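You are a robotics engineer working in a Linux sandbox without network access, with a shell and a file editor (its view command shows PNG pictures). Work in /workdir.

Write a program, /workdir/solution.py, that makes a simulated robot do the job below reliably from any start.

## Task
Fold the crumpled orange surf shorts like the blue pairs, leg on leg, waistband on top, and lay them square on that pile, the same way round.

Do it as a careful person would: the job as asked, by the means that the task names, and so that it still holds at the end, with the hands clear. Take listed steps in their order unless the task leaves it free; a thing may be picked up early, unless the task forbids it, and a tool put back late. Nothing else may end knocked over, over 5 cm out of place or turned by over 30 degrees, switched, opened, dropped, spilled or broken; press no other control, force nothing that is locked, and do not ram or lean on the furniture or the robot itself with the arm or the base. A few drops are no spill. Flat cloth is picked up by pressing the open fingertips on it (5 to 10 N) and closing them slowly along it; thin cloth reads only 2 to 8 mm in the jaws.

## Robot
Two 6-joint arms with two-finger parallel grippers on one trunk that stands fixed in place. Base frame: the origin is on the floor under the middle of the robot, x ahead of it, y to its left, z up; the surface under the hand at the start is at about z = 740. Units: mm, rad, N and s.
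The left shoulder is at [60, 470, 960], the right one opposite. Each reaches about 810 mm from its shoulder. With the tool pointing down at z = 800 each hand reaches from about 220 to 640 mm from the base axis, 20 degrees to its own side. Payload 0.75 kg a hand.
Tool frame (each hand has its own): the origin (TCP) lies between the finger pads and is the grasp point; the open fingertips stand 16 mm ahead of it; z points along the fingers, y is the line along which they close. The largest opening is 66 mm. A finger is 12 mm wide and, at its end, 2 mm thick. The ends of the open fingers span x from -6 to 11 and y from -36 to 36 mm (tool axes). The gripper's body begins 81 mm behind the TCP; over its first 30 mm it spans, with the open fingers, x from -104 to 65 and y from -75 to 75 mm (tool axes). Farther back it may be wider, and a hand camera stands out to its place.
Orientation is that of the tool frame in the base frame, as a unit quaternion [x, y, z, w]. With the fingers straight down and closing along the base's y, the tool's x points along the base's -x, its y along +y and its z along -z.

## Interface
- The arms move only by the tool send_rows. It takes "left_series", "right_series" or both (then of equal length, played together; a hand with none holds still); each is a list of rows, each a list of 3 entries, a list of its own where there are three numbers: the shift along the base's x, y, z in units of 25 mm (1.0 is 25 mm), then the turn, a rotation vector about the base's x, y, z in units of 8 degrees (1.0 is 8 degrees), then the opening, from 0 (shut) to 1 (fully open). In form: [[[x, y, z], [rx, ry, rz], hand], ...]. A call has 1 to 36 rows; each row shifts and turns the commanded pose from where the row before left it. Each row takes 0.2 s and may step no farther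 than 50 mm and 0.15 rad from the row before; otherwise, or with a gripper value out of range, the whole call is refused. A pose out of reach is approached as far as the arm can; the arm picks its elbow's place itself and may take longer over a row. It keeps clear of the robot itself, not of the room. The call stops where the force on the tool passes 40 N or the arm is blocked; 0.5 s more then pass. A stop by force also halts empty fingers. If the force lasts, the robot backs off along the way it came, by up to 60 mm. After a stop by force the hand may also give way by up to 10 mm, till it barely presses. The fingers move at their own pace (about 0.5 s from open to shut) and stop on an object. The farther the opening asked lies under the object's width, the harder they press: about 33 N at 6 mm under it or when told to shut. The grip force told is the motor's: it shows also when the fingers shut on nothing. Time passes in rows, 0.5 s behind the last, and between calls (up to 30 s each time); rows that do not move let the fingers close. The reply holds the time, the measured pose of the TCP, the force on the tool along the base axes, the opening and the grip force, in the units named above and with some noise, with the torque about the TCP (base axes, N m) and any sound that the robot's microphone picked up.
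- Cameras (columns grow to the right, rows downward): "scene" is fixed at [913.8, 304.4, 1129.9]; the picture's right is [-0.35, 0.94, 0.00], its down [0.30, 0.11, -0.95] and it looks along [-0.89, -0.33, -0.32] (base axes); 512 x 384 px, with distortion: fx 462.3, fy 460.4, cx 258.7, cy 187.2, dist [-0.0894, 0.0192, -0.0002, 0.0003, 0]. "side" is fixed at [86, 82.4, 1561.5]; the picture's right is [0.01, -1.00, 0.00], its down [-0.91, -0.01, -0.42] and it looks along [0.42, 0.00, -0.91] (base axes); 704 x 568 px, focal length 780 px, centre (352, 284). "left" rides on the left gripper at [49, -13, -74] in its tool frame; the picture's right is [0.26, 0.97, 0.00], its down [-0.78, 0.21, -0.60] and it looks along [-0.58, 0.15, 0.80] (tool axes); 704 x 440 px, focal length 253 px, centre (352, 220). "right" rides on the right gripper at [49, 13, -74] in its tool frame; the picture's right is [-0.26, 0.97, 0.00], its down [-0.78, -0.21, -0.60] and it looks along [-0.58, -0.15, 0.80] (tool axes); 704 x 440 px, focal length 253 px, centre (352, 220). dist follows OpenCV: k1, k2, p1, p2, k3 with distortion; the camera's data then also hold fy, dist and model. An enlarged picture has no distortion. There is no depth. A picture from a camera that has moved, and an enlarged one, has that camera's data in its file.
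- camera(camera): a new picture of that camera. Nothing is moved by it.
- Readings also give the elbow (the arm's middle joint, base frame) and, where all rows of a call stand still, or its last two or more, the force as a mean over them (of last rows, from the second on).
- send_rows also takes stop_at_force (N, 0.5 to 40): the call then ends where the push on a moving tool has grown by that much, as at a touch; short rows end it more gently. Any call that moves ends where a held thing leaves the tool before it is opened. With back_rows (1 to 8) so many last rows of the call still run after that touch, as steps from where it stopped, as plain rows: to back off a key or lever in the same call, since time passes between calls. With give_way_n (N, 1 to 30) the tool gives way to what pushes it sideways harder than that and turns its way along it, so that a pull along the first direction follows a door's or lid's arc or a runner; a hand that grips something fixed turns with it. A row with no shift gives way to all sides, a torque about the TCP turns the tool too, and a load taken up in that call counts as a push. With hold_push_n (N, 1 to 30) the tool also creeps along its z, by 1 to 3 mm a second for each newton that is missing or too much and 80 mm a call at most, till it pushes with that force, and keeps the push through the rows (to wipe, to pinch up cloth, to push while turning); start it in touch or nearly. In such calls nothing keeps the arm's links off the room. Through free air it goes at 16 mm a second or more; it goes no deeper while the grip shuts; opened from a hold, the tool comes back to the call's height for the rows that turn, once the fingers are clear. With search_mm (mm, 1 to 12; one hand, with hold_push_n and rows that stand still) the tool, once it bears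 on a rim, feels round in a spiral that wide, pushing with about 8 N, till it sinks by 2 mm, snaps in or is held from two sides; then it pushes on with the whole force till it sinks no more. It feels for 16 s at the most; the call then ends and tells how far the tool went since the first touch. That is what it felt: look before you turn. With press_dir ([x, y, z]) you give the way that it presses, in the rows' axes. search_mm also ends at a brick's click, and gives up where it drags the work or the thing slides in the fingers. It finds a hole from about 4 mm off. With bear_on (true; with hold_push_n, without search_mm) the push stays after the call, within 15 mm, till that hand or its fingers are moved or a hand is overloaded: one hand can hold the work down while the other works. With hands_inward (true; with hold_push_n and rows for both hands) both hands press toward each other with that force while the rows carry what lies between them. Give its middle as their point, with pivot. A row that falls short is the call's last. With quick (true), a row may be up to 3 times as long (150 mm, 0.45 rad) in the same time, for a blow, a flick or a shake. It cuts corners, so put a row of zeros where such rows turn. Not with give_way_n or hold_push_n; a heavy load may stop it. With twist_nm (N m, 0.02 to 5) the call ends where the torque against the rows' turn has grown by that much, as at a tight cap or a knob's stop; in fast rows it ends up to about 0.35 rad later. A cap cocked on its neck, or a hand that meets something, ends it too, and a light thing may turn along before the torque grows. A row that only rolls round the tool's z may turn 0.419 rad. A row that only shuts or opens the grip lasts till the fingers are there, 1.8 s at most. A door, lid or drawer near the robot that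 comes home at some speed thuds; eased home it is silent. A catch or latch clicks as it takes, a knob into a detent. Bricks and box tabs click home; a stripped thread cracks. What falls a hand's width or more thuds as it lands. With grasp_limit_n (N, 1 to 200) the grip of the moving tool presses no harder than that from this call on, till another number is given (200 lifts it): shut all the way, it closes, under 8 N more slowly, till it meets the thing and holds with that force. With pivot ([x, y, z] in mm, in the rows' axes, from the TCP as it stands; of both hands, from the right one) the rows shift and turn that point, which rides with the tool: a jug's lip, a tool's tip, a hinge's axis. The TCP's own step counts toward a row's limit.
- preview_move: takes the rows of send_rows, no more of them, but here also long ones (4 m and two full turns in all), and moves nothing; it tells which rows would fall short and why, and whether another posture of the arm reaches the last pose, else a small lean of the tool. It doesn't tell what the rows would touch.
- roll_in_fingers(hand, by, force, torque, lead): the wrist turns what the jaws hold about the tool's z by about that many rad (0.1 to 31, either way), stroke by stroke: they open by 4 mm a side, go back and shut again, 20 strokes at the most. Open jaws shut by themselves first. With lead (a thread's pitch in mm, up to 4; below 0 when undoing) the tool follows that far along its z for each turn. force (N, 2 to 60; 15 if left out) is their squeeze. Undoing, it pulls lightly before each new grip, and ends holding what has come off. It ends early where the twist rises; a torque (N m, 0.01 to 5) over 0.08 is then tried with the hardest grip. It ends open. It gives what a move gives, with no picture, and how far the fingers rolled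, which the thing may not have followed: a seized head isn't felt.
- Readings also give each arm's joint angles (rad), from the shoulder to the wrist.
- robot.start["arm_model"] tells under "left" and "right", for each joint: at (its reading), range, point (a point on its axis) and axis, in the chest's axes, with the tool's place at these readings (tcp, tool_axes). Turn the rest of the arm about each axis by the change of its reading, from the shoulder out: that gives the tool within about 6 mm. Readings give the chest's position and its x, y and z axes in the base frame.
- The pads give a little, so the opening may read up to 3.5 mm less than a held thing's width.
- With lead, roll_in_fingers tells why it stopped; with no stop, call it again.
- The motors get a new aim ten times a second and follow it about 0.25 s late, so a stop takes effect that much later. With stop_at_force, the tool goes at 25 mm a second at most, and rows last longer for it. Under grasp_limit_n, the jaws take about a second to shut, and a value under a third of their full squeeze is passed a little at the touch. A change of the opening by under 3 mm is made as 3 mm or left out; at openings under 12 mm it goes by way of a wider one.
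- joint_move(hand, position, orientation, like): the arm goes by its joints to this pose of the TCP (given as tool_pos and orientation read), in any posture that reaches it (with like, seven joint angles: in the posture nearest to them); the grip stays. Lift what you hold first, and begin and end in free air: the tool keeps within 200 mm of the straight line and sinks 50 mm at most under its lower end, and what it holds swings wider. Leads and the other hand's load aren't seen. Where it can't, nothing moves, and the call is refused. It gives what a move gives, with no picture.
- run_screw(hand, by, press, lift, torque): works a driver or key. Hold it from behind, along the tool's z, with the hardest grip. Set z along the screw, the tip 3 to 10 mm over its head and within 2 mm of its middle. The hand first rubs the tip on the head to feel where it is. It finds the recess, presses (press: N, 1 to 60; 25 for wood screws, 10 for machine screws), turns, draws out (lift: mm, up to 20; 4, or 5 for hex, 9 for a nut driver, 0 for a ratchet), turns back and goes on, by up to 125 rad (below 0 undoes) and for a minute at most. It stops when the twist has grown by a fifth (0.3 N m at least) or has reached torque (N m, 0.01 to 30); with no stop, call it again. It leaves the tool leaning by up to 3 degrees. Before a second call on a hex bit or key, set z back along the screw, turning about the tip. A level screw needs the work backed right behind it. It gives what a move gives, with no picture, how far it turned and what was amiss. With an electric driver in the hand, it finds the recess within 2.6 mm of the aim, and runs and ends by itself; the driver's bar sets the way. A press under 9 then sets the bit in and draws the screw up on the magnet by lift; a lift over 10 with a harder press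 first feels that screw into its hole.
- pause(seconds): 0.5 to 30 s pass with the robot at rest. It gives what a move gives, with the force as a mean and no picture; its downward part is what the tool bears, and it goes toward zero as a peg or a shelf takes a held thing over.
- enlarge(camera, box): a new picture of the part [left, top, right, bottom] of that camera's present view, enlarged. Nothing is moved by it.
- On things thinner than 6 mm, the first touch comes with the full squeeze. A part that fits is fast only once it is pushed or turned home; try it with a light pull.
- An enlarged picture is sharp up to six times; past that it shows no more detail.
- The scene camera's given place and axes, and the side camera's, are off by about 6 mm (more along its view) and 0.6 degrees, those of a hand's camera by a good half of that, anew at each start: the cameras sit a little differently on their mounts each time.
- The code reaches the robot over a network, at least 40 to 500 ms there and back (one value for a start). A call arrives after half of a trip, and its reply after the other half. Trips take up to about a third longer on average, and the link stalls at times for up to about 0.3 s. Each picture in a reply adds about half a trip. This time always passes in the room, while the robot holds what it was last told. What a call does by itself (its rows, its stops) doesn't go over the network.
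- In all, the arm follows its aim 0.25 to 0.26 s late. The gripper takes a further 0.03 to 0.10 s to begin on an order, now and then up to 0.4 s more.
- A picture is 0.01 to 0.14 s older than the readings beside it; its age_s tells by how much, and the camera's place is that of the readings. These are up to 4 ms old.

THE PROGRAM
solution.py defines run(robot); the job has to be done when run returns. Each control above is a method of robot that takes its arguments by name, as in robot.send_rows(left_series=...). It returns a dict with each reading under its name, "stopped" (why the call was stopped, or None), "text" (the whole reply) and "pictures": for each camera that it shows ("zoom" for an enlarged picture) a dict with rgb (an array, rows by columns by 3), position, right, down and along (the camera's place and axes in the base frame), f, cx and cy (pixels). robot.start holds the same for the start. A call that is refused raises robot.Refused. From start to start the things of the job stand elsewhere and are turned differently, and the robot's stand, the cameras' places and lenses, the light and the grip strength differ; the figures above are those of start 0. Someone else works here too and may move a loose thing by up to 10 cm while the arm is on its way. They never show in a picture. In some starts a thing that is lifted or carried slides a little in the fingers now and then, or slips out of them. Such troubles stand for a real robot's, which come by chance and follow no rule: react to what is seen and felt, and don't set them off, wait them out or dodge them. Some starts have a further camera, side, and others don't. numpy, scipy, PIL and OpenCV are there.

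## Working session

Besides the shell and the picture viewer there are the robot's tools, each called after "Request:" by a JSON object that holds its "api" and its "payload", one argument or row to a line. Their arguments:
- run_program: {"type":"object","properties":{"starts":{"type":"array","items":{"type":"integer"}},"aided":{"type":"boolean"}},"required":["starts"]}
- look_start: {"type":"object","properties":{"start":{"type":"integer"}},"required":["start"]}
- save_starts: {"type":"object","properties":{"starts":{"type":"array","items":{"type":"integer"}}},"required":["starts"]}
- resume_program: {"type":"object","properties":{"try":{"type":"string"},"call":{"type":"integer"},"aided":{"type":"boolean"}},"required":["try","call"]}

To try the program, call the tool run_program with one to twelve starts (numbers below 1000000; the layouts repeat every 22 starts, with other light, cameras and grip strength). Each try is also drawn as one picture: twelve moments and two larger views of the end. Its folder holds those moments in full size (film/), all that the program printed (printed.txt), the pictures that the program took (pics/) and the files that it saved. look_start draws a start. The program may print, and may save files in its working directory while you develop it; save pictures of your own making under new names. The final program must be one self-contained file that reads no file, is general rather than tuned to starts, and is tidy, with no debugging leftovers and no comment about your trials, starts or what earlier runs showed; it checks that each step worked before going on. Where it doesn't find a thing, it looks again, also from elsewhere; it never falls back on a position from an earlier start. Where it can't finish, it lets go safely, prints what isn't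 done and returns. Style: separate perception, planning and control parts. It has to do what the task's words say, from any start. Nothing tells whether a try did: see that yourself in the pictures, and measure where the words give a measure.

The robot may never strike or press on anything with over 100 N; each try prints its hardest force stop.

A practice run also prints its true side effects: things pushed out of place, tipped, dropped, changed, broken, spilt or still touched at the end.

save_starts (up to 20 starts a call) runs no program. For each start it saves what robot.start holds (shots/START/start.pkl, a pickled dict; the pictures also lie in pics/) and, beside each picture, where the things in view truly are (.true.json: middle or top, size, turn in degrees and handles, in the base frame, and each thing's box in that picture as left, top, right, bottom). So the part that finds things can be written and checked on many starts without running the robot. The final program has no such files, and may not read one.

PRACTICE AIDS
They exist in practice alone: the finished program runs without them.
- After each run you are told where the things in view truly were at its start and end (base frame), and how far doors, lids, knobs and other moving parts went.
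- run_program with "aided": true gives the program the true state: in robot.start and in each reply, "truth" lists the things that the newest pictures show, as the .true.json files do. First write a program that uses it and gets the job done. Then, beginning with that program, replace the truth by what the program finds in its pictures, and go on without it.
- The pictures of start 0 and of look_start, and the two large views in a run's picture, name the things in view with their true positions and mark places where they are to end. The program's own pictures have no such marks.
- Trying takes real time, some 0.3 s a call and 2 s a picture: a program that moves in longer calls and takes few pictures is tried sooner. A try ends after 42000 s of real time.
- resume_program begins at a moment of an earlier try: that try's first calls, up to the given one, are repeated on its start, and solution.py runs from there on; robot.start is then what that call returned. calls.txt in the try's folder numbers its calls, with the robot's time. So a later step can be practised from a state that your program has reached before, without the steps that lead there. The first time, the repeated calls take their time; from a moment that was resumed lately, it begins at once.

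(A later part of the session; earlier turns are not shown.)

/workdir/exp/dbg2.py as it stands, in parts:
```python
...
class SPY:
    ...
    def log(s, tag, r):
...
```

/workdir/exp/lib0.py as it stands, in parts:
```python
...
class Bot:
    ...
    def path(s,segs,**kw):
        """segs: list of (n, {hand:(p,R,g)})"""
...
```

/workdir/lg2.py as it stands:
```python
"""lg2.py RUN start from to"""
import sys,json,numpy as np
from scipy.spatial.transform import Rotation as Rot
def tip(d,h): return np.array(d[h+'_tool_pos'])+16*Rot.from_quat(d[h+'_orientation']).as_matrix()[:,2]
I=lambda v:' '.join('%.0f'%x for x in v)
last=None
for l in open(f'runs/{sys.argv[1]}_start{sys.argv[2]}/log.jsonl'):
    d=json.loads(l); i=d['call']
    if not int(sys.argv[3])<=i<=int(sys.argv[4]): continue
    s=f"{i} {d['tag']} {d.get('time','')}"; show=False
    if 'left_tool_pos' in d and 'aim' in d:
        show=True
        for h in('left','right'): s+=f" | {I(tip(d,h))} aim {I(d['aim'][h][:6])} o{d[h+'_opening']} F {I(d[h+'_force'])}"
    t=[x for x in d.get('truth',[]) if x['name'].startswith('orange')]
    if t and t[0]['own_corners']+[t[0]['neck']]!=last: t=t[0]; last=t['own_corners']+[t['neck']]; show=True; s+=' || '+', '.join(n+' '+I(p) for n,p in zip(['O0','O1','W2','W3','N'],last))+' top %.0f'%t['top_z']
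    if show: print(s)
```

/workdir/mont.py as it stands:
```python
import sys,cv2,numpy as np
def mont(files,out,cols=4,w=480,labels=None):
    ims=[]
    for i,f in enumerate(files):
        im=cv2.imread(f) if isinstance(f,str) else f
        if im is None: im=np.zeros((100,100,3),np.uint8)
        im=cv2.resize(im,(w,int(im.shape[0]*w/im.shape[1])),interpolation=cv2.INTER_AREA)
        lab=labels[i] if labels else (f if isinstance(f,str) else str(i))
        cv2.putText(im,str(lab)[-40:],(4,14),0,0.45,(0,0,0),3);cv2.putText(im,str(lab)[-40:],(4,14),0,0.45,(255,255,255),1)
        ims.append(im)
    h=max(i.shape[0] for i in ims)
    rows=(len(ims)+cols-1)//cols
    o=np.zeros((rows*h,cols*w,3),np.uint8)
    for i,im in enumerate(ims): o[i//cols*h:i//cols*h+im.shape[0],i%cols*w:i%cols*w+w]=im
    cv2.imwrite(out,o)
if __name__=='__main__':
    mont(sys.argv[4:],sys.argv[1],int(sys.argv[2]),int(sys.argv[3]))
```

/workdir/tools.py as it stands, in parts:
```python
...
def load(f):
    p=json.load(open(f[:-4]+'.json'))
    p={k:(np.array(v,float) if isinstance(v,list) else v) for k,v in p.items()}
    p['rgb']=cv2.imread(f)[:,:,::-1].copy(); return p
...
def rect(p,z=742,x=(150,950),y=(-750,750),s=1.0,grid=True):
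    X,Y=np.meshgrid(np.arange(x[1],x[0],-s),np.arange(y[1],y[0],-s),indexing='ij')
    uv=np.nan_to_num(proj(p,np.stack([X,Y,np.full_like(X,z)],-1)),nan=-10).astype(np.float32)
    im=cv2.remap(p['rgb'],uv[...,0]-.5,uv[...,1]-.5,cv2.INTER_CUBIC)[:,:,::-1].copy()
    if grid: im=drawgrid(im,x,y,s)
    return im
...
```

```bash
cd /workdir; grep -n "^def \|^class " runs/034_start0/solution.py | tail -50; for s in 0 6 7 14 15 18 13 21; do cat runs/034_start$s/printed.txt | cut -c1-900; done
```

```text
239:def find_band_corner(view, guess, turn, reach):
264:class Pile:
286:def find_pile(view, around):
301:def find_packet(view, around, turn):
322:class Pose:
403:def pose_from_reading(reading, last):
412:def row_between(start, end):
419:def steps_between(starts, ends, count, pace):
438:class Grasp:
454:def slanted(pose):
459:def both_hands(middle, across, distance, left, right, tilt=0.0):
470:def turned(vector, angle):
474:def trailing(turn, start, end):
481:def plan_tow(grip, packet, middle, turn):
498:class Arms:
631:def offset(point, turn, ahead, left, z):
634:def spatula(point, turn, lean, opening):
639:def waist_tip(view, guess, turn):
643:def hems_grasp(tip, turn):
657:def edge_point(view, guess, facing):
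664:def centre_grasp(edge):
671:def hip_grasp(edge):
681:def pile_view(pile):
684:def watch_pose(pile):
692:class Half:
705:def find_half(view, around):
715:def find_band_end(view, guess, turn, pile):
722:def trail(axis, start, end):
726:def plan_tow(grip, axis, pile, goal, length=335):
737:class Job:
886:def HANG(s):
890:def SHOW_HALF(s, half):
896:def run(robot):
906:def variant_values(k):
914:class SPY:
932:def DEBUG(job):
941:def SAY(tag): a = DBG['job'].arms; print(tag, a.reading['time'], [a.opening(h) for h in HANDS], end='; ')
942:def TRUTH(cam='scene'): DBG['spy'].camera(cam)
943:def heap_frame(t):
948:def true_pile():
950:def CHECK_PILE(s, wide):
952:def CHECK_HEAP(s, G):
955:def GOOD_HALF():
959:def CHECK_HALF(s, top, C, H):
961:def CHECK_PACKET(s, rim):
968:def PLAIN(v):
971:def REBUILD(v):
974:def CHECKPOINT(s, name):
979:def RESTORE(job):
986:def variant(robot): s=robot.start; return int.from_bytes(os.urandom(2),'big') if s['time']>5 else int(np.argmin(np.linalg.norm(np.array(KEYS)-(s['left_tool_pos']+s['right_tool_pos']+list(s['pictures']['scene']['position'])),axis=1)))
variant 9; cams 3/255 6/254 1/278 pile err -1 1 , -2 -0 cam 6; | d 19 (2 2 3) 4.2 shut 49.9 [4.2, 4.0]; up 51.4 [4.2, 3.8]; held 58.4 [4.0, 3.8]; 
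 half turn -2 N 285 86 W -4 178 area 117 out 260 272 300 299 | err N -21 3 W -3 2 O 436 256 , 461 259 dW 21 top 809 open 0.46; left N 1 6 gap 345; wipe on 368 85 F -6 -2 22 
 half turn -2 N 287 79 W 3 184 area 118 out 254 272 306 313 | err N -22 2 W -0 -2 O 452 282 , 455 259 dW 17 top 799 open 0.47; left N 1 7 gap 338; uH 295 CH 278 -166 , 567 -227 lean 0 -0; PILE MOVED 78 -1 -6; F -1 3 16 shut 89.0 [8.3, 8.2]; up 91.0 [7.7, 6.9]; hang 93.7 [7.2, 6.9]; [ 46 -135, 40 -172, -86 -242, -91 -218, -247 -182 ] down 99.9 [3.0, 6.9]; 
 h 212 139 pred 221 -196 N 208 -196 / 208 -194 6.9 b -0.12 t 0 m -2; h 140 207 pred 258 -106 N 247 -116 / 243 -113 6.9 b -0.12 t 2 m -2; h 81 241 pred 263 -40 N 242 -54 / 233 -57 6.9 hip -5 279 b -0.10 t 4 m -10;
seen -11 289 -25 307 | O0 148 292, O1 185 278, W2 266 158, W3 257 145, N 232 -23 top 818 t 114.0; 
  draw L 130 35 by 0 -20: seen -13 289 -30 308 | O0 148 292, O1 185 278, W2 266 157, W3 256 142, N 232 -27 top 816 t 120.6; 
  draw B 224 61 by 20 0: seen -10 302 -25 307 | O0 148 292, O1 185 278, W2 271 156, W3 266 135, N 240 -28 top 818 t 127.5; 
  draw S 232 58 by 0 20: seen -11 298 -25 308 | O0 148 292, O1 185 278, W2 271 156, W3 265 137, N 240 -28 top 818 t 134.4; 
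variant 4; cams 4/248 5/256 5/311 pile err -12 10 , 1 10 cam 5; | d 19 (-1 1 3) 4.5 shut 65.1 [4.5, 3.8]; up 66.7 [4.5, 3.8]; held 73.8 [4.2, 3.8]; 
 half turn 4 N 269 247 W 31 180 area 95 out 208 226 220 223 | err N -27 11 W -12 19 O 483 188 , 499 168 dW 8 top 785 open 0.48; left N -2 -3 gap 488; wipe 360 85 F -6 -5 12 
 half turn 4 N 271 242 W 28 181 area 97 out 209 216 224 232 | err N -23 10 W -12 19 O 494 187 , 497 169 dW 9 top 785 open 0.48; left N -2 -2 gap 484; uH 319 CH 263 -12 , 517 -63 lean 0 -0; F -3 0 16 shut 103.5 [10.8, 8.0]; up 105.5 [10.5, 6.6]; hang 108.3 [10.1, 6.6]; [ 28 -169, 9 -203, -82 -227, -77 -209, -235 -163 ] down 114.8 [8.0, 6.6]; 
 h 193 119 pred 202 -216 N 224 -199 / 207 -206 6.6 b -0.15 t 0 m -2; h 140 186 pred 259 -127 N 237 -121 / 215 -131 6.6 b -0.20 t 4 m -4; h 81 244 pred 259 -40 N 214 -45 / 195 -57 6.6 hip 14 281 b -0.15 t 10 m -30;
seen -59 284 -38 302 | O0 183 244, O1 210 214, W2 251 137, W3 248 137, N 192 -32 top 818 t 130.1; 
  draw S 199 53 by 0 20: seen -59 282 -37 302 | O0 183 244, O1 210 214, W2 251 137, W3 248 138, N 193 -33 top 818 t 137.2; 
  draw L 130 35 by 0 -20: seen -60 281 -38 301 | O0 183 244, O1 210 214, W2 251 137, W3 248 135, N 194 -38 top 816 t 144.2; 
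  draw O 150 250 by 0 20: seen -59 284 -36 302 | O0 183 244, O1 210 217, W2 251 138, W3 247 145, N 197 -29 top 816 t 151.4; 
variant 5; cams 2/292 3/268 4/247 pile err 9 2 , 7 -5 cam 3; | d 19 (2 2 9) 3.4 shut 50.0 [3.4, 6.2]; up 51.5 [3.4, 5.9]; held 58.5 [3.1, 5.4]; 
 half turn -2 N 295 81 W -4 185 area 120 out 273 278 309 307 | err N -8 6 W 17 5 O 425 241 , 465 240 dW 27 top 819 open 0.46; left N -13 13 gap 345; wipe on 366 85 F -3 -0 10 
 half turn -1 N 293 119 W -2 188 area 123 out 263 276 302 318 | err N -8 6 W 17 4 O 458 259 , 467 247 dW 20 top 801 open 0.47; left N -12 13 gap 383; uH 295 CH 283 -121 , 553 -183 lean 0 -0; F -2 -5 18 shut 91.0 [8.7, 4.6]; up 92.9 [8.0, 4.5]; 
 half turn -0 N 284 86 W 6 193 area 109 out 261 277 310 320 | err N -7 8 W 23 1 O 388 271 , 402 259 dW 18 top 801 open 0.43; left N -12 13 gap 351; wipe on 377 85 F -1 -0 6 
 half turn 2 N 284 85 W 9 192 area 120 out 262 280 315 327 | err N -6 10 W 24 2 O 441 276 , 444 259 dW 18 top 802 open 0.47; left N -12 13 gap 350; uH 301 CH 287 -154 , 572 -205 lean 0 -0; F -0 -0 18 shut 122.2 [8.5, 9.5]; up 124.1 [7.6, 6.7]; hang 126.9 [7.5, 6.7]; [ 74 -112, 64 -137, -99 -253, -123 -233, -262 -173 ] down 133.3 [3.4, 6.7]; 
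 h 206 132 pred 215 -203 N 225 -145 / 169 -182 6.7 b -0.15 t 0 m -1; h 142 198 pred 269 -112 N 226 -99 / 223 -125 6.7 b -0.20 t 6 m -11; h 82 245 pred 254 -42 N 236 -64 / 241 -60 6.7 hip -4 289 b -0.15 t 6 m -14;
seen -7 298 -26 317 | O0 119 318, O1 148 308, W2 290 147, W3 279 129, N 245 -28 top 814 t 147.7; 
  draw S 243 55 by 0 20: seen -8 298 -25 317 | O0 119 318, O1 148 308, W2 290 147, W3 278 131, N 246 -27 top 814 t 154.6; 
  draw L 130 35 by 0 -20: seen -5 299 -27 316 | O0 119 319, O1 148 309, W2 290 148, W3 280 128, N 247 -29 top 813 t 161.2; 
  draw O 150 250 by 0 20: seen -7 298 -26 317 | O0 119 319, O1 148 310, W2 290 148, W3 280 128, N 246 -29 top 813 t 168.2; 
variant 1; cams 3/277 2/275 2/289 pile err 9 7 , 10 -4 cam 2; drag 13 -119; | d 19 (1 1 1) 4.8 shut 58.4 [4.8, 5.3]; up 59.9 [4.8, 5.3]; held 66.9 [4.5, 5.0]; 
 half turn -8 N 286 228 W -5 189 area 111 out 267 274 275 266 | err N -23 4 W -1 10 O 422 229 , 438 245 dW 9 top 788 open 0.47; left N -7 0 gap 475; wipe 360 76 F -1 -2 8 PILE MOVED 65 1 -6; 
 half turn -9 N 290 222 W -3 191 area 116 out 264 272 291 301 | err N -25 3 W -3 11 O 456 249 , 445 249 dW 11 top 795 open 0.48; left N -7 2 gap 471; uH 292 CH 256 -26 , 523 -108 lean 0 -0; F 0 0 16 shut 93.3 [8.1, 8.1]; up 95.2 [3.9, 7.6]; hang 97.9 [3.9, 7.3]; [ 36 -140, 17 -157, -103 -249, -101 -229, -261 -178 ] down 104.3 [3.6, 7.3]; 
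 h 204 131 pred 213 -204 N 236 -204 / 222 -207 7.3 b -0.05 t 0 m 0; h 140 179 pred 271 -130 N 300 -140 / 277 -146 7.3 b 0.17 t -2 m 4; h 80 194 pred 300 -58 N 325 -69 / 300 -85 7.0 hip -1 230 b 0.00 t 0 m -1;
seen -10 315 -29 289 | O0 151 268, O1 177 256, W2 290 149, W3 285 143, N 266 -31 top 815 t 118.0; 
  draw B 255 57 by 20 0: seen -9 324 -25 289 | O0 151 268, O1 177 256, W2 290 150, W3 296 139, N 270 -32 top 813 t 125.0; 
  draw O 150 250 by 0 20: seen -9 322 -26 289 | O0 151 267, O1 172 263, W2 290 150, W3 294 140, N 270 -32 top 814 t 131.6; !103 t=135.9 stopped in row 7 (right  the force on the tool passed its limit at 47 N (the readings are from after; 
  draw F 45 140 by -20 0: seen -8 327 -26 289 | O0 151 267, O1 172 263, W2 290 150, W3 294 140, N 270 -32 top 814 t 137.6; 
variant 2; cams 2/281 2/264 4/252 pile err 6 4 , 7 -2 cam 2; | d 19 (2 3 5) 7.0 shut 40.2 [3.2, 6.2]; up 41.6 [3.2, 4.8]; held 48.7 [3.2, 4.4]; 
 half turn -3 N 297 74 W -9 184 area 116 out 275 285 312 299 | err N -3 5 W 11 10 O 419 240 , 430 226 dW 25 top 814 open 0.45; left N -9 10 gap 334; wipe on 360 85 F -2 -1 9 
 half turn -3 N 292 109 W -1 189 area 123 out 263 273 303 306 | err N -3 6 W 15 5 O 451 248 , 478 240 dW 14 top 807 open 0.48; left N -9 10 gap 369; uH 295 CH 280 -133 , 546 -199 lean 0 -0; F 0 -1 16 shut 76.9 [6.4, 8.0]; up 78.7 [4.8, 7.0]; hang 81.0 [4.4, 7.0]; [ 63 -122, 55 -157, -77 -240, -96 -218, -243 -171 ] down 87.0 [4.0, 6.8]; 
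 h 190 115 pred 199 -220 N 151 -183 / 177 -191 6.8 b -0.20 t 10 m -32; h 142 196 pred 205 -133 N 168 -117 / 192 -120 6.8 b -0.20 t 10 m -44; h 82 244 pred 206 -67 N 186 -62 / 195 -57 6.8 hip -2 286 b -0.12 t 10 m -44;
seen -23 283 -34 309 | O0 142 299, O1 180 288, W2 267 138, W3 258 127, N 202 -30 top 821 t 100.3; 
  draw B 210 51 by 20 0: seen -22 290 -31 310 | O0 142 299, O1 180 288, W2 268 138, W3 264 125, N 204 -30 top 820 t 106.5; 
  draw O 150 250 by 0 20: seen -21 286 -31 310 | O0 142 299, O1 178 292, W2 267 138, W3 260 126, N 204 -30 top 820 t 112.8; 
  draw F 45 140 by -20 0: seen -31 277 -35 309 | O0 142 299, O1 178 292, W2 266 137, W3 252 121, N 198 -31 top 820 t 118.7; 
variant 3; cams 3/250 5/260 4/304 pile err -10 12 , 3 11 cam 5; | d 19 (-5 -0 -3) 4.7 shut 65.3 [4.7, 4.3]; up 66.9 [4.7, 4.3]; held 73.9 [4.7, 3.9]; 
 half turn 1 N 282 95 W 19 195 area 104 out 232 257 244 241 | err N -21 10 W 3 15 O 441 195 , 482 197 dW 9 top 806 open 0.45; left N 0 -2 gap 336; wipe on 378 85 F -2 -0 10 
 half turn 1 N 285 86 W 15 195 area 115 out 243 257 275 277 | err N -17 10 W 6 14 O 485 218 , 495 200 dW 10 top 809 open 0.47; left N 1 -2 gap 327; uH 313 CH 268 -167 , 558 -221 lean 0 -0; PILE MOVED 79 -1 -5; F -5 3 17 shut 102.8 [6.2, 7.8]; up 104.8 [3.1, 6.6]; hang 107.8 [3.1, 6.6]; [ 36 -156, 17 -206, -71 -236, -71 -217, -243 -184 ] down 114.4 [3.1, 5.1]; 
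 h 210 136 pred 219 -199 N 206 -195 / 191 -204 5.1 b -0.20 t 4 m -6; h 139 216 pred 255 -98 N 212 -102 / 197 -113 5.1 b -0.20 t 10 m -21; h 82 252 pred 240 -43 N 200 -47 / 187 -56 5.1 hip 10 290 b -0.08 t 10 m -40;
seen -34 279 -32 308 | O0 162 276, O1 217 244, W2 225 140, W3 247 133, N 191 -38 top 823 t 130.2; 
  draw S 192 49 by 0 20: seen -35 278 -30 307 | O0 162 276, O1 217 244, W2 224 142, W3 246 134, N 192 -38 top 822 t 137.8; 
  draw L 130 35 by 0 -20: seen -33 276 -31 305 | O0 162 276, O1 217 244, W2 225 140, W3 249 129, N 196 -42 top 822 t 145.0; 
  draw O 150 250 by 0 20: seen -34 277 -28 305 | O0 162 276, O1 218 244, W2 226 142, W3 249 131, N 197 -40 top 821 t 152.2; 
variant 0; cams 2/271 2/272 4/306 pile err 8 9 , 2 -1 cam 2; drag -21 -164; | d 19 (-4 1 -2) 4.9 shut 61.2 [4.9, 4.6]; up 62.7 [4.9, 4.6]; held 69.4 [4.9, 4.2]; 
 half turn -4 N 349 152 W 6 202 area 111 out 273 283 284 282 | err N -13 16 W 24 9 O 405 222 , 421 227 dW 7 top 808 open 0.43; left N -6 3 gap 351; wipe on 375 85 F -2 -1 8 
 half turn -3 N 347 147 W 8 203 area 120 out 261 289 314 311 | err N -15 14 W 21 10 O 454 242 , 469 238 dW 7 top 809 open 0.46; left N -6 3 gap 345; uH 301 CH 335 -102 , 627 -168 lean 7 -4; F -7 -1 15 shut 95.6 [7.2, 6.1]; up 97.5 [3.4, 3.4]; PILE MOVED 78 -7 -13; 
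 half turn 3 N 333 112 W 10 210 area 114 out 252 260 290 286 | err N -14 17 W 31 15 O 437 222 , 461 207 dW 26 top 807 open 0.44; left N -6 6 gap 313; wipe on 360 85 F -3 -2 9 
 half turn 2 N 336 111 W 9 211 area 122 out 257 275 304 308 | err N -13 16 W 34 15 O 466 234 , 466 209 dW 25 top 799 open 0.47; left N -5 5 gap 312; uH 307 CH 332 -135 , 631 -183 lean 4 -2; F 0 1 16 shut 126.7 [5.3, 8.0]; up 128.6 [3.4, 3.4]; PILE MOVED 101 -5 -10; 
 half turn 6 N 322 84 W 6 211 area 114 out 254 256 290 293 | err N -9 17 W 37 19 O 438 239 , 451 208 dW 30 top 802 open 0.45; left N -5 7 gap 286; wipe on 360 85 F 1 0 6 
 half turn 7 N 326 81 W 4 210 area 119 out 252 261 285 295 | err N -6 19 W 40 20 O 458 239 , 455 197 dW 30 top 796 open 0.48; left N -4 8 gap 284; uH 301 CH 333 -160 , 634 -187 lean 4 -2; F 3 3 18 shut 160.4 [5.3, 8.7]; up 162.3 [4.2, 8.7]; hang 164.9 [4.2, 8.4]; [ 62 -147, 31 -168, -156 -235, -116 -202, -282 -140 ] down 171.2 [3.4, 7.2]; 
 h 208 136 pred 218 -199 N 182 -192 / 149 -213 7.2 b -0.20 t 10 m -15; h 140 218 pred 239 -102 N 202 -116 / 181 -138 7.2 b -0.20 t 10 m -31; h 80 252 pred 229 -48 N 203 -69 / 184 -93 7.2 hip -18 305 b -0.10 t 10 m -48;
seen -6 273 -46 317 | O0 176 276, O1 197 253, W2 271 51, W3 264 93, N 199 -78 top 811 t 185.3; 
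  draw B 211 -3 by 20 0: seen -5 275 -50 317 | O0 176 276, O1 197 253, W2 273 49, W3 268 86, N 199 -84 top 810 t 192.4; 
  draw O 150 250 by 0 20: seen -5 273 -48 318 | O0 176 277, O1 197 259, W2 273 50, W3 268 87, N 199 -83 top 810 t 199.0; 
  draw F 45 140 by -20 0: seen -8 274 -47 318 | O0 176 277, O1 197 259, W2 273 50, W3 260 92, N 198 -79 top 811 t 205.2; 
variant 10; cams 5/289 3/290 4/260 pile err 15 10 , 13 -6 cam 3; drag 0 -87; | d 19 (2 1 -0) 3.2 | d 28 (2 3 -0) 4.3 shut 59.1 [4.3, 4.3]; up 60.5 [4.3, 4.0]; held 67.6 [4.0, 3.6]; 
 half turn 1 N 284 146 W -11 187 area 121 out 263 277 319 305 | err N -4 4 W 12 25 O 432 263 , 468 245 dW 26 top 802 open 0.47; left N -5 -2 gap 337; wipe on 385 85 F -4 -2 12 
 half turn 3 N 280 179 W -1 192 area 123 out 253 263 297 306 | err N -1 4 W 10 18 O 473 262 , 488 233 dW 17 top 813 open 0.49; left N -5 -1 gap 371; uH 295 CH 287 -74 , 564 -103 lean 0 -0; F 3 2 14 shut 97.1 [8.3, 4.0]; up 99.5 [3.6, 4.0]; 
 half turn 6 N 260 142 W 4 198 area 113 out 263 293 293 311 | err N -1 5 W 17 13 O 412 277 , 441 245 dW 6 top 810 open 0.45; left N -5 -0 gap 336; wipe on 399 85 F -7 -4 14 
 half turn 8 N 260 143 W 10 200 area 116 out 258 272 299 297 | err N -1 6 W 20 14 O 441 271 , 451 231 dW 6 top 804 open 0.46; left N -5 0 gap 337; uH 304 CH 291 -106 , 594 -118 lean 3 -2; F -5 -5 17 shut 126.1 [6.5, 4.0]; up 127.9 [3.6, 4.0]; 
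 half turn -3 N 260 254 W 106 195 area 109 out 245 286 345 367 | err N 20 160 W 35 13 O 463 365 , 493 330 dW 8 top 807 open 0.43; left N -11 -139 gap 309; wipe 360 69 F -2 -2 11 PILE MOVED 120 0 -4; 
 half turn 17 N 246 115 W 42 201 area 109 out 230 239 270 273 | err N 2 29 W 36 17 O 454 239 , 465 196 dW 18 top 806 open 0.44; left N 3 -4 gap 306; uH 319 CH 303 -130 , 606 -120 lean 3 -2; F 0 1 18 shut 154.2 [7.9, 4.0]; up 156.0 [6.5, 4.0]; 
```

```bash
cd /workdir; sed -n 455,470p runs/034_start0/solution.py; sed -n 643,656p runs/034_start0/solution.py;  sed -n 690,715p runs/034_start0/solution.py; sed -n 775,850p runs/034_start0/solution.py; sed -n 906,913p runs/034_start0/solution.py
```

```text
    """A way in along the fingers and a little sideways, which keeps the cloth in view."""
    return pose.axes[:, 2] + 0.3 * pose.axes[:, 0] - 0.3 * UP


def both_hands(middle, across, distance, left, right, tilt=0.0):
    """The two hands `distance` apart; `across` is the heading from the right to the left one."""
    half = distance / 2 * (heading(across) * np.cos(np.radians(tilt)) + UP * np.sin(np.radians(tilt)))
    return left.but(tip=middle + half, opening=0), right.but(tip=middle - half, opening=0)


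# The folded shorts follow the corner that they are towed by as a trailer does. Its axle lies
# this far from that corner, in this direction from their left edge.
TRAILER_LENGTH, TRAILER_ANGLE = 190.0, 40.0


def turned(vector, angle):
def hems_grasp(tip, turn):
    pose = Pose(RIGHT, offset(tip, turn, 25, 2, 733), turn + 15)
    rake = np.zeros(3)
    lv = pose.level()
    if np.hypot(lv.out, lv.across) <= V['lvl'] and abs(lv.yaw - pose.yaw) < 1: pose = lv
    else:
        pose = pose.moved(heading(turn + 105) * V['rake'][0]).in_reach()
        slope = abs(pose.axes[2, 1]); rake = heading(turn + 105) * V['rake'][1] * min(1, slope / .3) - 31 * slope * UP
        pose = pose.but(out=pose.moved(rake).in_reach().out).moved((33 * slope + 1) * UP)
    def correct(view):
        seen = HEM_TIPS.close_up(view, tip, turn); NOTE['hems'] = seen
        return None if seen is None else hems_grasp(seen, turn)
    return Grasp(pose, slanted(pose), rake, correct)


@dataclass(frozen=True)
class Half:
    rim: np.ndarray
    fold_end: np.ndarray
    band_end: np.ndarray
    turn: float
    def place(self, down, out, z=752):
        return offset(self.fold_end, self.turn, out, -down, z)
    def measure(self, points):
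        return (points - self.fold_end) @ np.array([heading(self.turn - 90), heading(self.turn)]).T
    def span(self, down):
        m = self.measure(self.rim); cut = m[np.abs(m[:, 0] - down) < 8, 1]
        return cut.min(), cut.max()

def find_half(view, around):
    rim = outline(view, orange, at_height(around, 752), 150)
    if rim is None: return None
    half = Half(rim, farthest(rim, 130), None, 0.0)
    for _ in range(3):
        downs = np.arange(30, 240, 15); slope = np.polyfit(downs, [half.span(d)[0] for d in downs], 1)[0]; turn = half.turn + np.degrees(np.arctan(slope))
        ends = [mark.on(rim[np.linalg.norm(rim - farthest(rim, turn + way), axis=1) < 55], turn) for mark, way in ((HALF_FOLD_END, 130), (HALF_BAND_END, 55))]
        half = Half(rim, *ends, turn)
    return half

def find_band_end(view, guess, turn, pile):
        for d in (depth, depth + 9):
            a.move((2, at(d / 2, z).moved(lag)), (2, at(d, z + 1).moved(lag))); got = (a.tip(LEFT) - at(d, z).tip); a.picture(LEFT)
            a.move((2, at(d, z + 7, .4).moved(lag)), (2, at(d, z + 13, 0).moved(lag)), (1, at(d, z + 14, 0).moved(lag))); print('| d', d, '(' + I(got) + ')', a.opening(LEFT), end=' ')
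            if a.opening(LEFT) > 3.2 or d > depth: break
            z -= 4; a.move((2, at(d, z + 2).moved(lag)), (3, at(-8, z - 2).moved(lag)))
    def leg_on_leg(s):
        s.draw_nearer()
        a = s.arms; h = s.heap
        w = a.home_in(LEFT, WAIST_TIP, h.waist, h.turn); NOTE['waist'] = w
        G = a.close_in([hems_grasp(h.hems, h.turn)]); h = Heap(w, NOTE['hems']); CHECK_HEAP(s, [0] + G)
        s.take_waist(w, h.turn)
        a.pinch(G); SAY('shut')
        if s.pile.near[1] > -225 and V['gap'] > 400: V['gap'] = 335
        x0 = s.pile.near[0] + 15; yr = s.pile.near[1] + V['gap'] - 440; l, r = a.aim[LEFT], a.aim[RIGHT]; y = yr + V['span'] / 2
        def at(x, z, yaw, more=0):
            p, q = both_hands(np.array([min(x0 + x, 705), y, z]), 90, V['span'] + more, Pose(LEFT, UP, yaw), Pose(RIGHT, UP, 85)); return p.leaning(-90, 45), q.moved(25 * UP)
        a.move((4, l.moved(90 * UP), r.moved(110 * UP))); SAY('up')
        a.move((1, *at(250, 1150, -90, -22)), (3, *at(385, 1085, -90)), (3, *at(350, 1000, -90)), (8, *at(85, 815, -70)), (4, *at(0, 760, -45))); SAY('held')
        l, r = a.aim[LEFT], a.aim[RIGHT]
        a.move((1, l.moved(4 * UP, opening=.35), r.moved(2 * UP, opening=.6)), (2, l.moved([0, 25, 15], opening=.35), r.moved(8 * UP, opening=.6)), (2, l.moved([0, 60, 80], opening=.35), r.moved(90 * UP, opening=.6)))
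        s.n = l.tip + [-15, 25, 0]
    def look_half(s):
        a = s.arms; s.n = a.home_in(LEFT, HALF_FOLD_END, s.n, 0, 80); middle = s.n + [130, -200, 0]
        a.move((1, LEFT_ASIDE, HALF_VIEW), quick=True); picture = a.picture(RIGHT); raw = View(picture, a.mount[RIGHT]); turn = s.half_turn
        for _ in range(2):
            view = View(picture, a.mount[RIGHT], turn, a.table_edge); half = find_half(view, middle)
            n = raw.points(view.pixels(half.fold_end[None]), 752)[0]; turn = raw.turn_onto(s.half_pile + [n], [s.pile.near, s.pile.far, s.n])
        half = find_half(View(picture, a.mount[RIGHT], turn, a.table_edge), middle); SHOW_HALF(s, half); print('left N', I((s.n - half.fold_end)[:2]), 'gap %.0f' % (s.n[1] - s.pile.near[1]), end='; '); return half
    def wipe(s, half):
        a = s.arms; step = (half.place(0, 190)[1] - (s.pile.near[1] + s.pile.far[1]) / 2); way = V['way']; u = 360; length = 85
        on = step < 435
        if on: u = max(u, step + 38)
        else: length = min(length, (step - 25 - u) / np.cos(np.radians(way)))
        z = V['wz'] + 32 * on; course = half.turn - 90 + way
        p = Pose(RIGHT, half.place(u, 195, z), wrap(course + 180, 90)).level(); q = p.moved(length * heading(course)).level(); pin = Pose(LEFT, half.place(150, 95, 722), 90).level()
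        a.move((1, pin.moved(120 * UP), p.moved(110 * UP)), quick=True)
        a.move((2, pin.moved(50 * UP), p.moved(55 * UP)), (3, pin, p)); print('wipe on' if on else 'wipe', int(u), int(length), 'F', I(a.reading['right_force']), end=' ')
        a.move((7, q), (1, q.moved(8 * heading(course) + 12 * UP)), (2, q.moved(15 * heading(course) + 70 * UP), pin.moved(12 * UP)), (2, pin.moved(90 * UP)))
    def pull(s, half, shift):
        a = s.arms; p = Pose(LEFT, half.place(55, 135, 729), 90 + half.turn).level(); q = p.moved(shift).level()
        a.move((1, p.moved(110 * UP)), quick=True)
        a.move((2, p.moved(45 * UP)), (3, p), (int(np.linalg.norm(shift) / 15) + 1, q), (1, q.moved(4 * UP)), (3, q.moved(90 * UP))); s.n = s.n + 0.8 * shift
    def take_across(s):
        a = s.arms
        for attempt in range(3):
            half = s.look_half()
            if DBG.get('bad'): return
            s.wipe(half)
            if V['pull'] and attempt == 0 and V['gap'] < 400: s.pull(half, np.array([0, V['pull'], 0.]))
            half = s.look_half()
            C = half.place(V['u'], half.span(V['u'])[0], 750) + (s.n - half.fold_end) * [1, 1, 0]
            u = min(np.arange(250, 320, 3), key=lambda u: abs(flat_distance(half.place(u, half.span(u)[1] - 42), half.band_end) - V['hw'])); H = half.place(u, half.span(u)[1], 750); print('uH', u, end=' ')
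            G = a.close_in([centre_grasp(C), hip_grasp(H)]); print('CH', I(NOTE['C'][:2]), ',', I(NOTE['H'][:2]), 'lean', I([G[1].pose.out, G[1].pose.across]), end='; ')
            a.pinch(G); print('F', I(a.reading['right_force']), end=' '); SAY('shut')
            l, r = a.aim[LEFT], a.aim[RIGHT]; d = flat_distance(l.tip, r.tip); way = (l.tip - r.tip) * [1, 1, 0] / d * V['slack']
            a.move((2, l.moved(22 * UP), r.moved(way + 28 * UP)), (4, l.moved(110 * UP), r.moved(way + 120 * UP))); SAY('up'); a.picture(RIGHT)
            if a.opening(LEFT) > 2 and a.opening(RIGHT) > 5.4: return d - V['slack']
            a.move((4, l.moved(20 * UP), r.moved(32 * UP)), (3, l.moved(12 * UP, opening=.7), r.moved(25 * UP, opening=1)), (3, l.moved([-10, 0, 90], opening=.7), r.moved(120 * UP, opening=1)))
            V['press'] -= 3; V['inset'] += 8
    def lay(s, d):
        a = s.arms; l = a.aim[LEFT]; P = s.pile; x = P.near[0] + 45; t = P.turn; al = V['free']
        def hands(c, alpha, low=0):
            while not Pose(LEFT, c, 0).reachable(): c = c + [0, 2, 0]
            return Pose(LEFT, c, alpha, opening=0), Pose(RIGHT, c + d * heading(alpha - 90) + (25 - low) * heading(alpha) - low * UP, alpha - 90, opening=0).leaning(alpha, 25 - low)
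        on = lambda k, z, low: hands(P.place(66, -8, z) + k * heading(t + al), t + al, low)
        a.move((3, *hands(at_height(l.tip + [10, 15, 0], 900), 90, 25)), (5, *hands(np.array([x, l.tip[1] + 40, 1065]), 90, 25))); SAY('hang'); HANG(s)
        a.move((10, *on(255, 1075, 25)), (3, *on(245, 985, 25)), (6, *on(120, 900, 15)), (4, *on(45, 850, 5)), (3, *on(0, 822, 0))); SAY('down')
        l, r = a.aim[LEFT].but(out=0), a.aim[RIGHT]
        a.move((2, l.moved([0, 3, 0], opening=.35)), (2, l.moved([-25, 40, 25], opening=.35)), (2, l.moved([-45, 125, 90], opening=.35)))
        a.move((1, watch_pose(P)), quick=True); s.axis = t + al + 70; goal = P.place(V['end'][0], V['end'][1] + 42 - V['inset'], V['tz']); error = np.zeros(3); print()
        for stop in (140, 80, None):
            s.watch(error); grip = at_height(a.tip(RIGHT), V['tz']) - error; lag = (a.aim[RIGHT].tip - grip) * [1, 1, 0]
            if stop is None:
                seen = PILE_HIP.close_up(a.look(RIGHT), P.place(0, 280, 764), t); miss = None if seen is None else (seen - P.place(0, 280, 764)) * [1, 1, 0]; print('hip', None if seen is None else I(P.measure(seen)), end=' ')
                if miss is not None and np.linalg.norm(miss) < 30: goal = goal + miss
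            bulge, trade, miss, via, end = plan_tow(grip, s.axis, P, goal); print('b %.2f t %d m %.0f' % (bulge, trade, miss), end=';')
def variant_values(k):
    return dict(neck=(5, 19, 24.5), lvl=26, rake=(0, 14), u=252, hw=299, span=422, drag=(415, 100, 737), inset=[42, 54][k // 2 % 2], press=718, slack=18, tz=805, gap=[335, 465, 335][k % 3], pull=[0, 60, 60][k % 3], way=30, wz=[733, 726][k // 6],
                free=38, end=(28, 242), n=8, dz=[768, 758][k % 2], trials=['BOF', 'SLO', 'OFS', 'LBS'][k // 3])

import json, time
np.set_printoptions(suppress=True, precision=0, linewidth=200)
NOTE = {}; V = {}; DBG = {}
I = lambda v: ' '.join('%.0f' % x for x in np.ravel(v))
```

```bash
cd /workdir; for s in 14 15 7; do echo == $s; python - <<E
import json,numpy as np,subprocess
for run in ('034','036'):
    L=[json.loads(l) for l in open(f'runs/{run}_start$s/log.jsonl')]
    # the long lay-down call: first where left yaw aim is -45
    i=[k for k,d in enumerate(L) if 'aim' in d and abs(d['aim']['left'][3]+45)<1][0]
    c=L[i]['call']
    print(subprocess.run(['python','lg2.py',run,'$s',str(c-2),str(c+1)],capture_output=True,text=True).stdout)
E
done
```

```text
== 14
53 move 58.4 | 504 145 789 aim 509 147 791 -15 19 -52 o4.8 F -3 1 1 | 339 45 741 aim 335 50 738 -2 0 -0 o5.3 F 1 -1 5 || O0 512 -1 741, O1 520 120 741, W2 522 64 751, W3 568 32 742, N 518 159 799 top 815
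54 move 59.9 | 503 146 865 aim 509 147 881 -15 19 -52 o4.8 F 1 -1 -4 | 335 41 827 aim 335 50 848 -2 1 -0 o5.3 F 1 0 -4 || O0 484 19 741, O1 500 119 741, W2 497 76 750, W3 568 73 744, N 516 159 876 top 881
55 move 66.9 | 316 190 771 aim 318 200 760 -45 33 -31 o4.5 F 1 -8 1 | 314 -212 790 aim 318 -222 785 85 0 0 o5.0 F 4 11 -3 || O0 454 -224 782, O1 468 -242 771, W2 477 191 746, W3 472 198 774, N 328 204 784 top 821
56 move 68.6 | 319 260 841 aim 318 260 840 -45 33 -31 o22.7 F 3 0 -2 | 313 -225 871 aim 318 -222 875 85 0 0 o40.0 F -1 1 -2 || O0 453 -222 782, O1 467 -240 771, W2 477 192 746, W3 472 200 774, N 309 224 769 top 788

64 move 68.8 | 503 145 789 aim 507 146 790 -17 18 -52 o4.8 F -1 -1 1 | 341 46 741 aim 336 49 738 -2 0 -0 o8.7 F 4 6 6 || O0 514 -2 741, O1 521 119 741, W2 523 63 751, W3 569 32 742, N 518 158 799 top 815
65 move 70.3 | 501 145 863 aim 507 146 880 -17 18 -52 o4.8 F 2 -2 -4 | 338 40 829 aim 336 49 848 -2 1 -0 o4.2 F 2 3 -2 || O0 489 16 741, O1 501 119 741, W2 500 76 751, W3 569 71 744, N 515 159 874 top 879
66 move 77.3 | 318 205 772 aim 318 215 760 -45 32 -32 o4.8 F 2 -8 1 | 314 -199 790 aim 318 -207 785 85 0 0 o4.2 F 4 11 -3 || O0 493 -221 746, O1 478 -242 750, W2 474 207 747, W3 472 213 774, N 329 220 785 top 816
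67 move 79.0 | 319 274 842 aim 318 275 840 -45 32 -32 o22.7 F 2 -1 -2 | 312 -211 871 aim 318 -207 875 85 0 0 o39.2 F -1 1 -2 || O0 490 -220 746, O1 476 -242 750, W2 474 208 747, W3 473 215 775, N 309 238 770 top 783

== 15
45 move 40.2 | 489 193 801 aim 492 194 799 -3 27 -48 o3.2 F 1 -1 1 | 334 51 741 aim 331 55 738 9 0 -0 o6.2 F 2 0 6 || O0 511 37 741, O1 497 160 741, W2 504 103 753, W3 554 76 741, N 483 197 795 top 824
46 move 41.6 | 485 195 876 aim 492 194 889 -3 27 -48 o3.2 F -1 -0 -3 | 330 46 828 aim 331 55 848 9 2 -0 o4.8 F 1 2 -4 || O0 482 50 741, O1 481 155 741, W2 482 108 751, W3 556 118 748, N 481 198 870 top 874
47 move 48.7 | 313 61 769 aim 315 67 760 -45 38 -24 o3.2 F 1 -7 2 | 314 -351 791 aim 315 -355 785 85 0 0 o4.4 F 4 6 -3 || O0 513 -357 784, O1 499 -367 805, W2 481 62 747, W3 458 73 774, N 307 66 763 top 819
48 move 50.3 | 311 126 837 aim 315 127 840 -45 38 -24 o23.2 F 3 -3 -3 | 308 -357 876 aim 315 -355 875 85 0 0 o39.6 F -0 1 -2 || O0 513 -357 783, O1 499 -367 805, W2 481 58 747, W3 458 69 775, N 300 69 762 top 814

47 move 44.7 | 490 192 801 aim 492 193 800 -6 25 -49 o4.2 F -0 -1 1 | 334 50 741 aim 331 56 738 9 0 -0 o6.8 F 0 -2 5 || O0 511 37 741, O1 497 160 741, W2 504 103 753, W3 554 76 741, N 483 197 795 top 824
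48 move 46.1 | 487 193 876 aim 492 193 890 -6 25 -49 o4.2 F -1 -1 -4 | 330 46 828 aim 331 56 848 9 2 -0 o6.4 F 1 1 -4 || O0 483 50 741, O1 484 155 741, W2 485 108 752, W3 560 117 749, N 482 197 871 top 875
49 move 52.8 | 318 210 768 aim 315 212 760 -45 32 -32 o3.6 F 2 -3 2 | 313 -211 787 aim 315 -210 785 85 0 0 o5.2 F 4 5 -2 || O0 496 -244 760, O1 479 -227 766, W2 495 197 748, W3 471 203 773, N 308 218 762 top 813
50 move 54.5 | 316 272 843 aim 315 272 840 -45 32 -32 o22.6 F 3 -1 -2 | 309 -215 873 aim 315 -210 875 85 0 0 o39.2 F 1 -1 -3 || O0 496 -244 760, O1 480 -227 766, W2 495 196 748, W3 471 201 774, N 312 214 765 top 783

== 7
51 move 50.0 | 509 139 805 aim 511 142 804 -1 32 -45 o3.4 F -1 -1 2 | 356 -11 742 aim 354 -9 738 12 0 0 o6.2 F 1 -0 5 || O0 534 -13 741, O1 515 108 741, W2 524 51 753, W3 576 27 742, N 498 139 795 top 817
52 move 51.5 | 504 141 876 aim 511 142 894 -1 32 -45 o3.4 F -2 -0 -3 | 352 -18 830 aim 354 -9 848 12 0 0 o5.9 F -0 -0 -5 || O0 501 -2 741, O1 499 101 741, W2 502 55 751, W3 580 72 749, N 495 140 867 top 875
53 move 58.5 | 316 55 771 aim 318 65 760 -45 38 -24 o3.1 F 4 -10 2 | 318 -349 791 aim 318 -357 785 85 0 0 o5.4 F 4 9 -2 || O0 524 -353 783, O1 522 -392 786, W2 476 71 748, W3 450 76 772, N 306 57 764 top 817
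54 move 60.2 | 318 124 837 aim 318 125 840 -45 38 -24 o23.1 F 3 -3 -3 | 312 -360 873 aim 318 -357 875 85 0 0 o39.4 F -1 0 -3 || O0 523 -351 784, O1 521 -391 787, W2 477 72 748, W3 450 77 772, N 303 75 761 top 819

55 move 55.8 | 508 139 805 aim 510 141 804 -3 30 -46 o3.5 F 1 -2 1 | 357 -12 742 aim 352 -9 738 12 0 0 o6.2 F 2 0 5 || O0 535 -14 741, O1 515 108 741, W2 524 51 753, W3 576 27 742, N 497 139 796 top 818
56 move 57.4 | 504 141 877 aim 510 141 894 -3 30 -46 o3.5 F -1 0 -4 | 350 -19 829 aim 352 -9 848 12 0 0 o6.0 F 1 1 -4 || O0 499 -1 741, O1 499 101 741, W2 501 55 751, W3 580 76 749, N 494 140 868 top 876
57 move 64.2 | 321 200 771 aim 318 210 760 -45 32 -32 o3.1 F 3 -7 2 | 314 -203 787 aim 318 -212 785 85 0 0 o5.1 F 4 11 -3 || O0 496 -239 773, O1 485 -229 759, W2 476 204 749, W3 455 213 773, N 308 204 764 top 809
58 move 65.9 | 318 268 841 aim 318 270 840 -45 32 -32 o23.1 F 3 -0 -3 | 311 -215 870 aim 318 -212 875 85 0 0 o39.0 F -0 -1 -3 || O0 496 -239 773, O1 485 -229 758, W2 476 202 749, W3 455 210 775, N 304 209 762 top 785
```

```bash
cd /workdir; python -c "
import cv2
im=cv2.imread('runs/036_start18/film.png'); print(im.shape)"; cat endv.py
```

```text
(1000, 1280, 3)
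"""endv.py RUN starts: last right-hand picture, rectified on the pile, and last scene picture"""
import sys
from tools import *
ims=[];labs=[]
for s in sys.argv[2:]:
    R=f'runs/{sys.argv[1]}_start{s}'
    f=sorted(glob.glob(R+'/pics/*right.png'))[-1]; ims.append(rect(load(f),780,(220,680),(-640,-40),1.27)); labs.append(s)
    f=sorted(glob.glob(R+'/film/*.png'))[-1]; ims.append(cv2.resize(cv2.imread(f)[:,53:-53],ims[-1].shape[1::-1])); labs.append(s)
mont(ims,'tmp/a2.png',4,ims[0].shape[1],labs)
```

View /workdir/runs/036_start18/film.png

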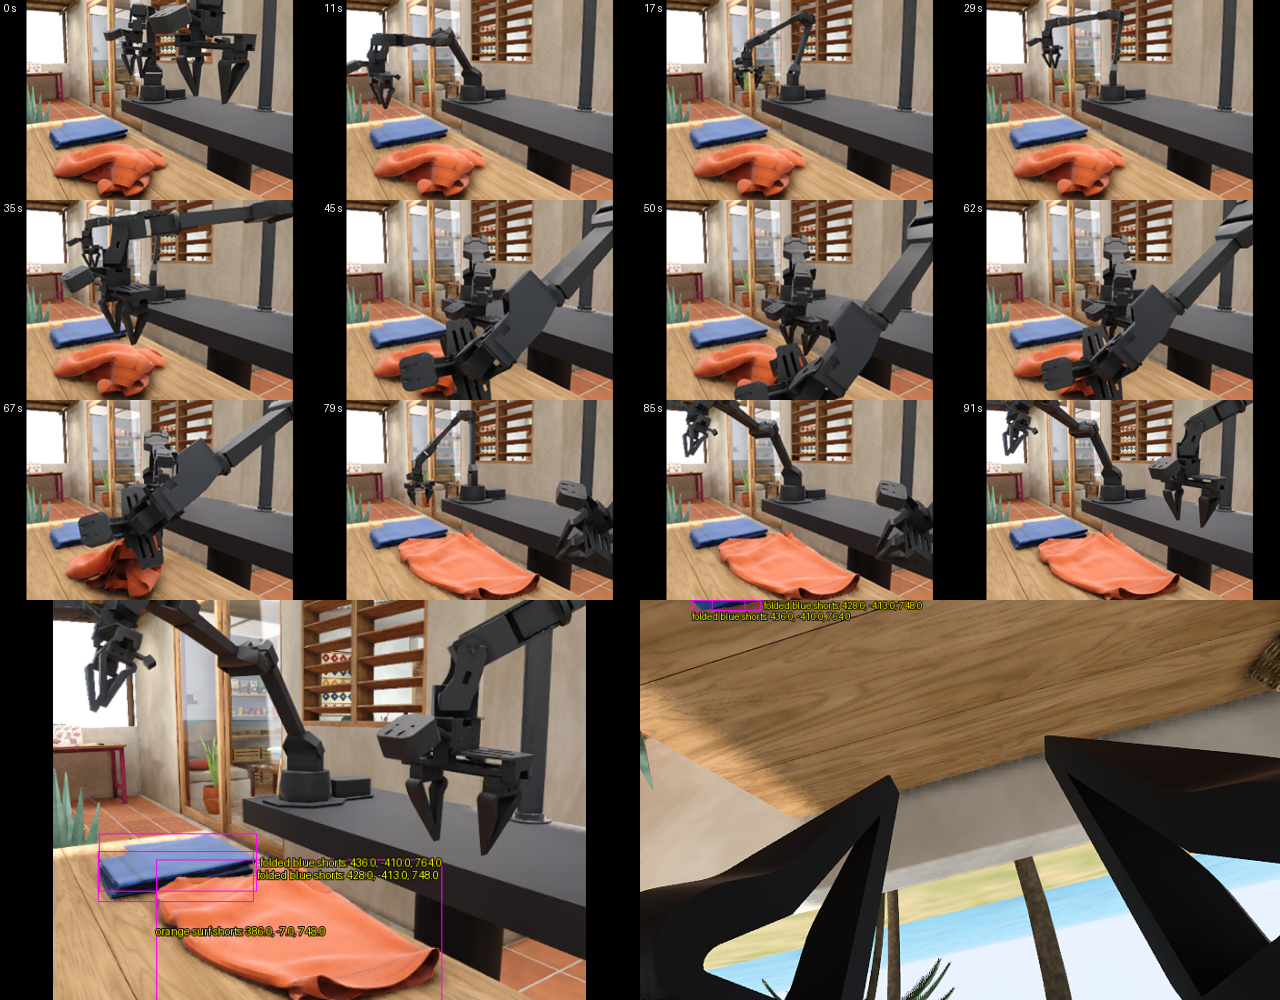

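```bash
cd /workdir; cat > tmp/hv.py <<'E'
import sys; sys.path.insert(0,'.')
from tools import *
ims=[];labs=[]
for s in sys.argv[2:]:
    R=f'runs/{sys.argv[1]}_start{s}'
    n=0
    for f in sorted(glob.glob(R+'/pics/*right.png')):
        p=load(f)
        if p['position'][2]>1150 and p['position'][1]>-330 and int(f.split('/')[-1][:3])>45 and n<2:
            n+=1
            y0=-420 if s not in('6','14') else -300
            im=rect(p,755,(240,660),(y0,y0+620),1.3)
            g=cv2.cvtColor(im,cv2.COLOR_BGR2LAB); g[...,0]=cv2.createCLAHE(3,(3,3)).apply(g[...,0]); ims.append(cv2.cvtColor(g,cv2.COLOR_LAB2BGR)); labs.append(s+' '+f[-13:])
mont(ims,'tmp/a2.png',4,ims[0].shape[1],labs)
E
python tmp/hv.py 034 6 18 13 14 0 15 7 4
```

```text
(no output)
```

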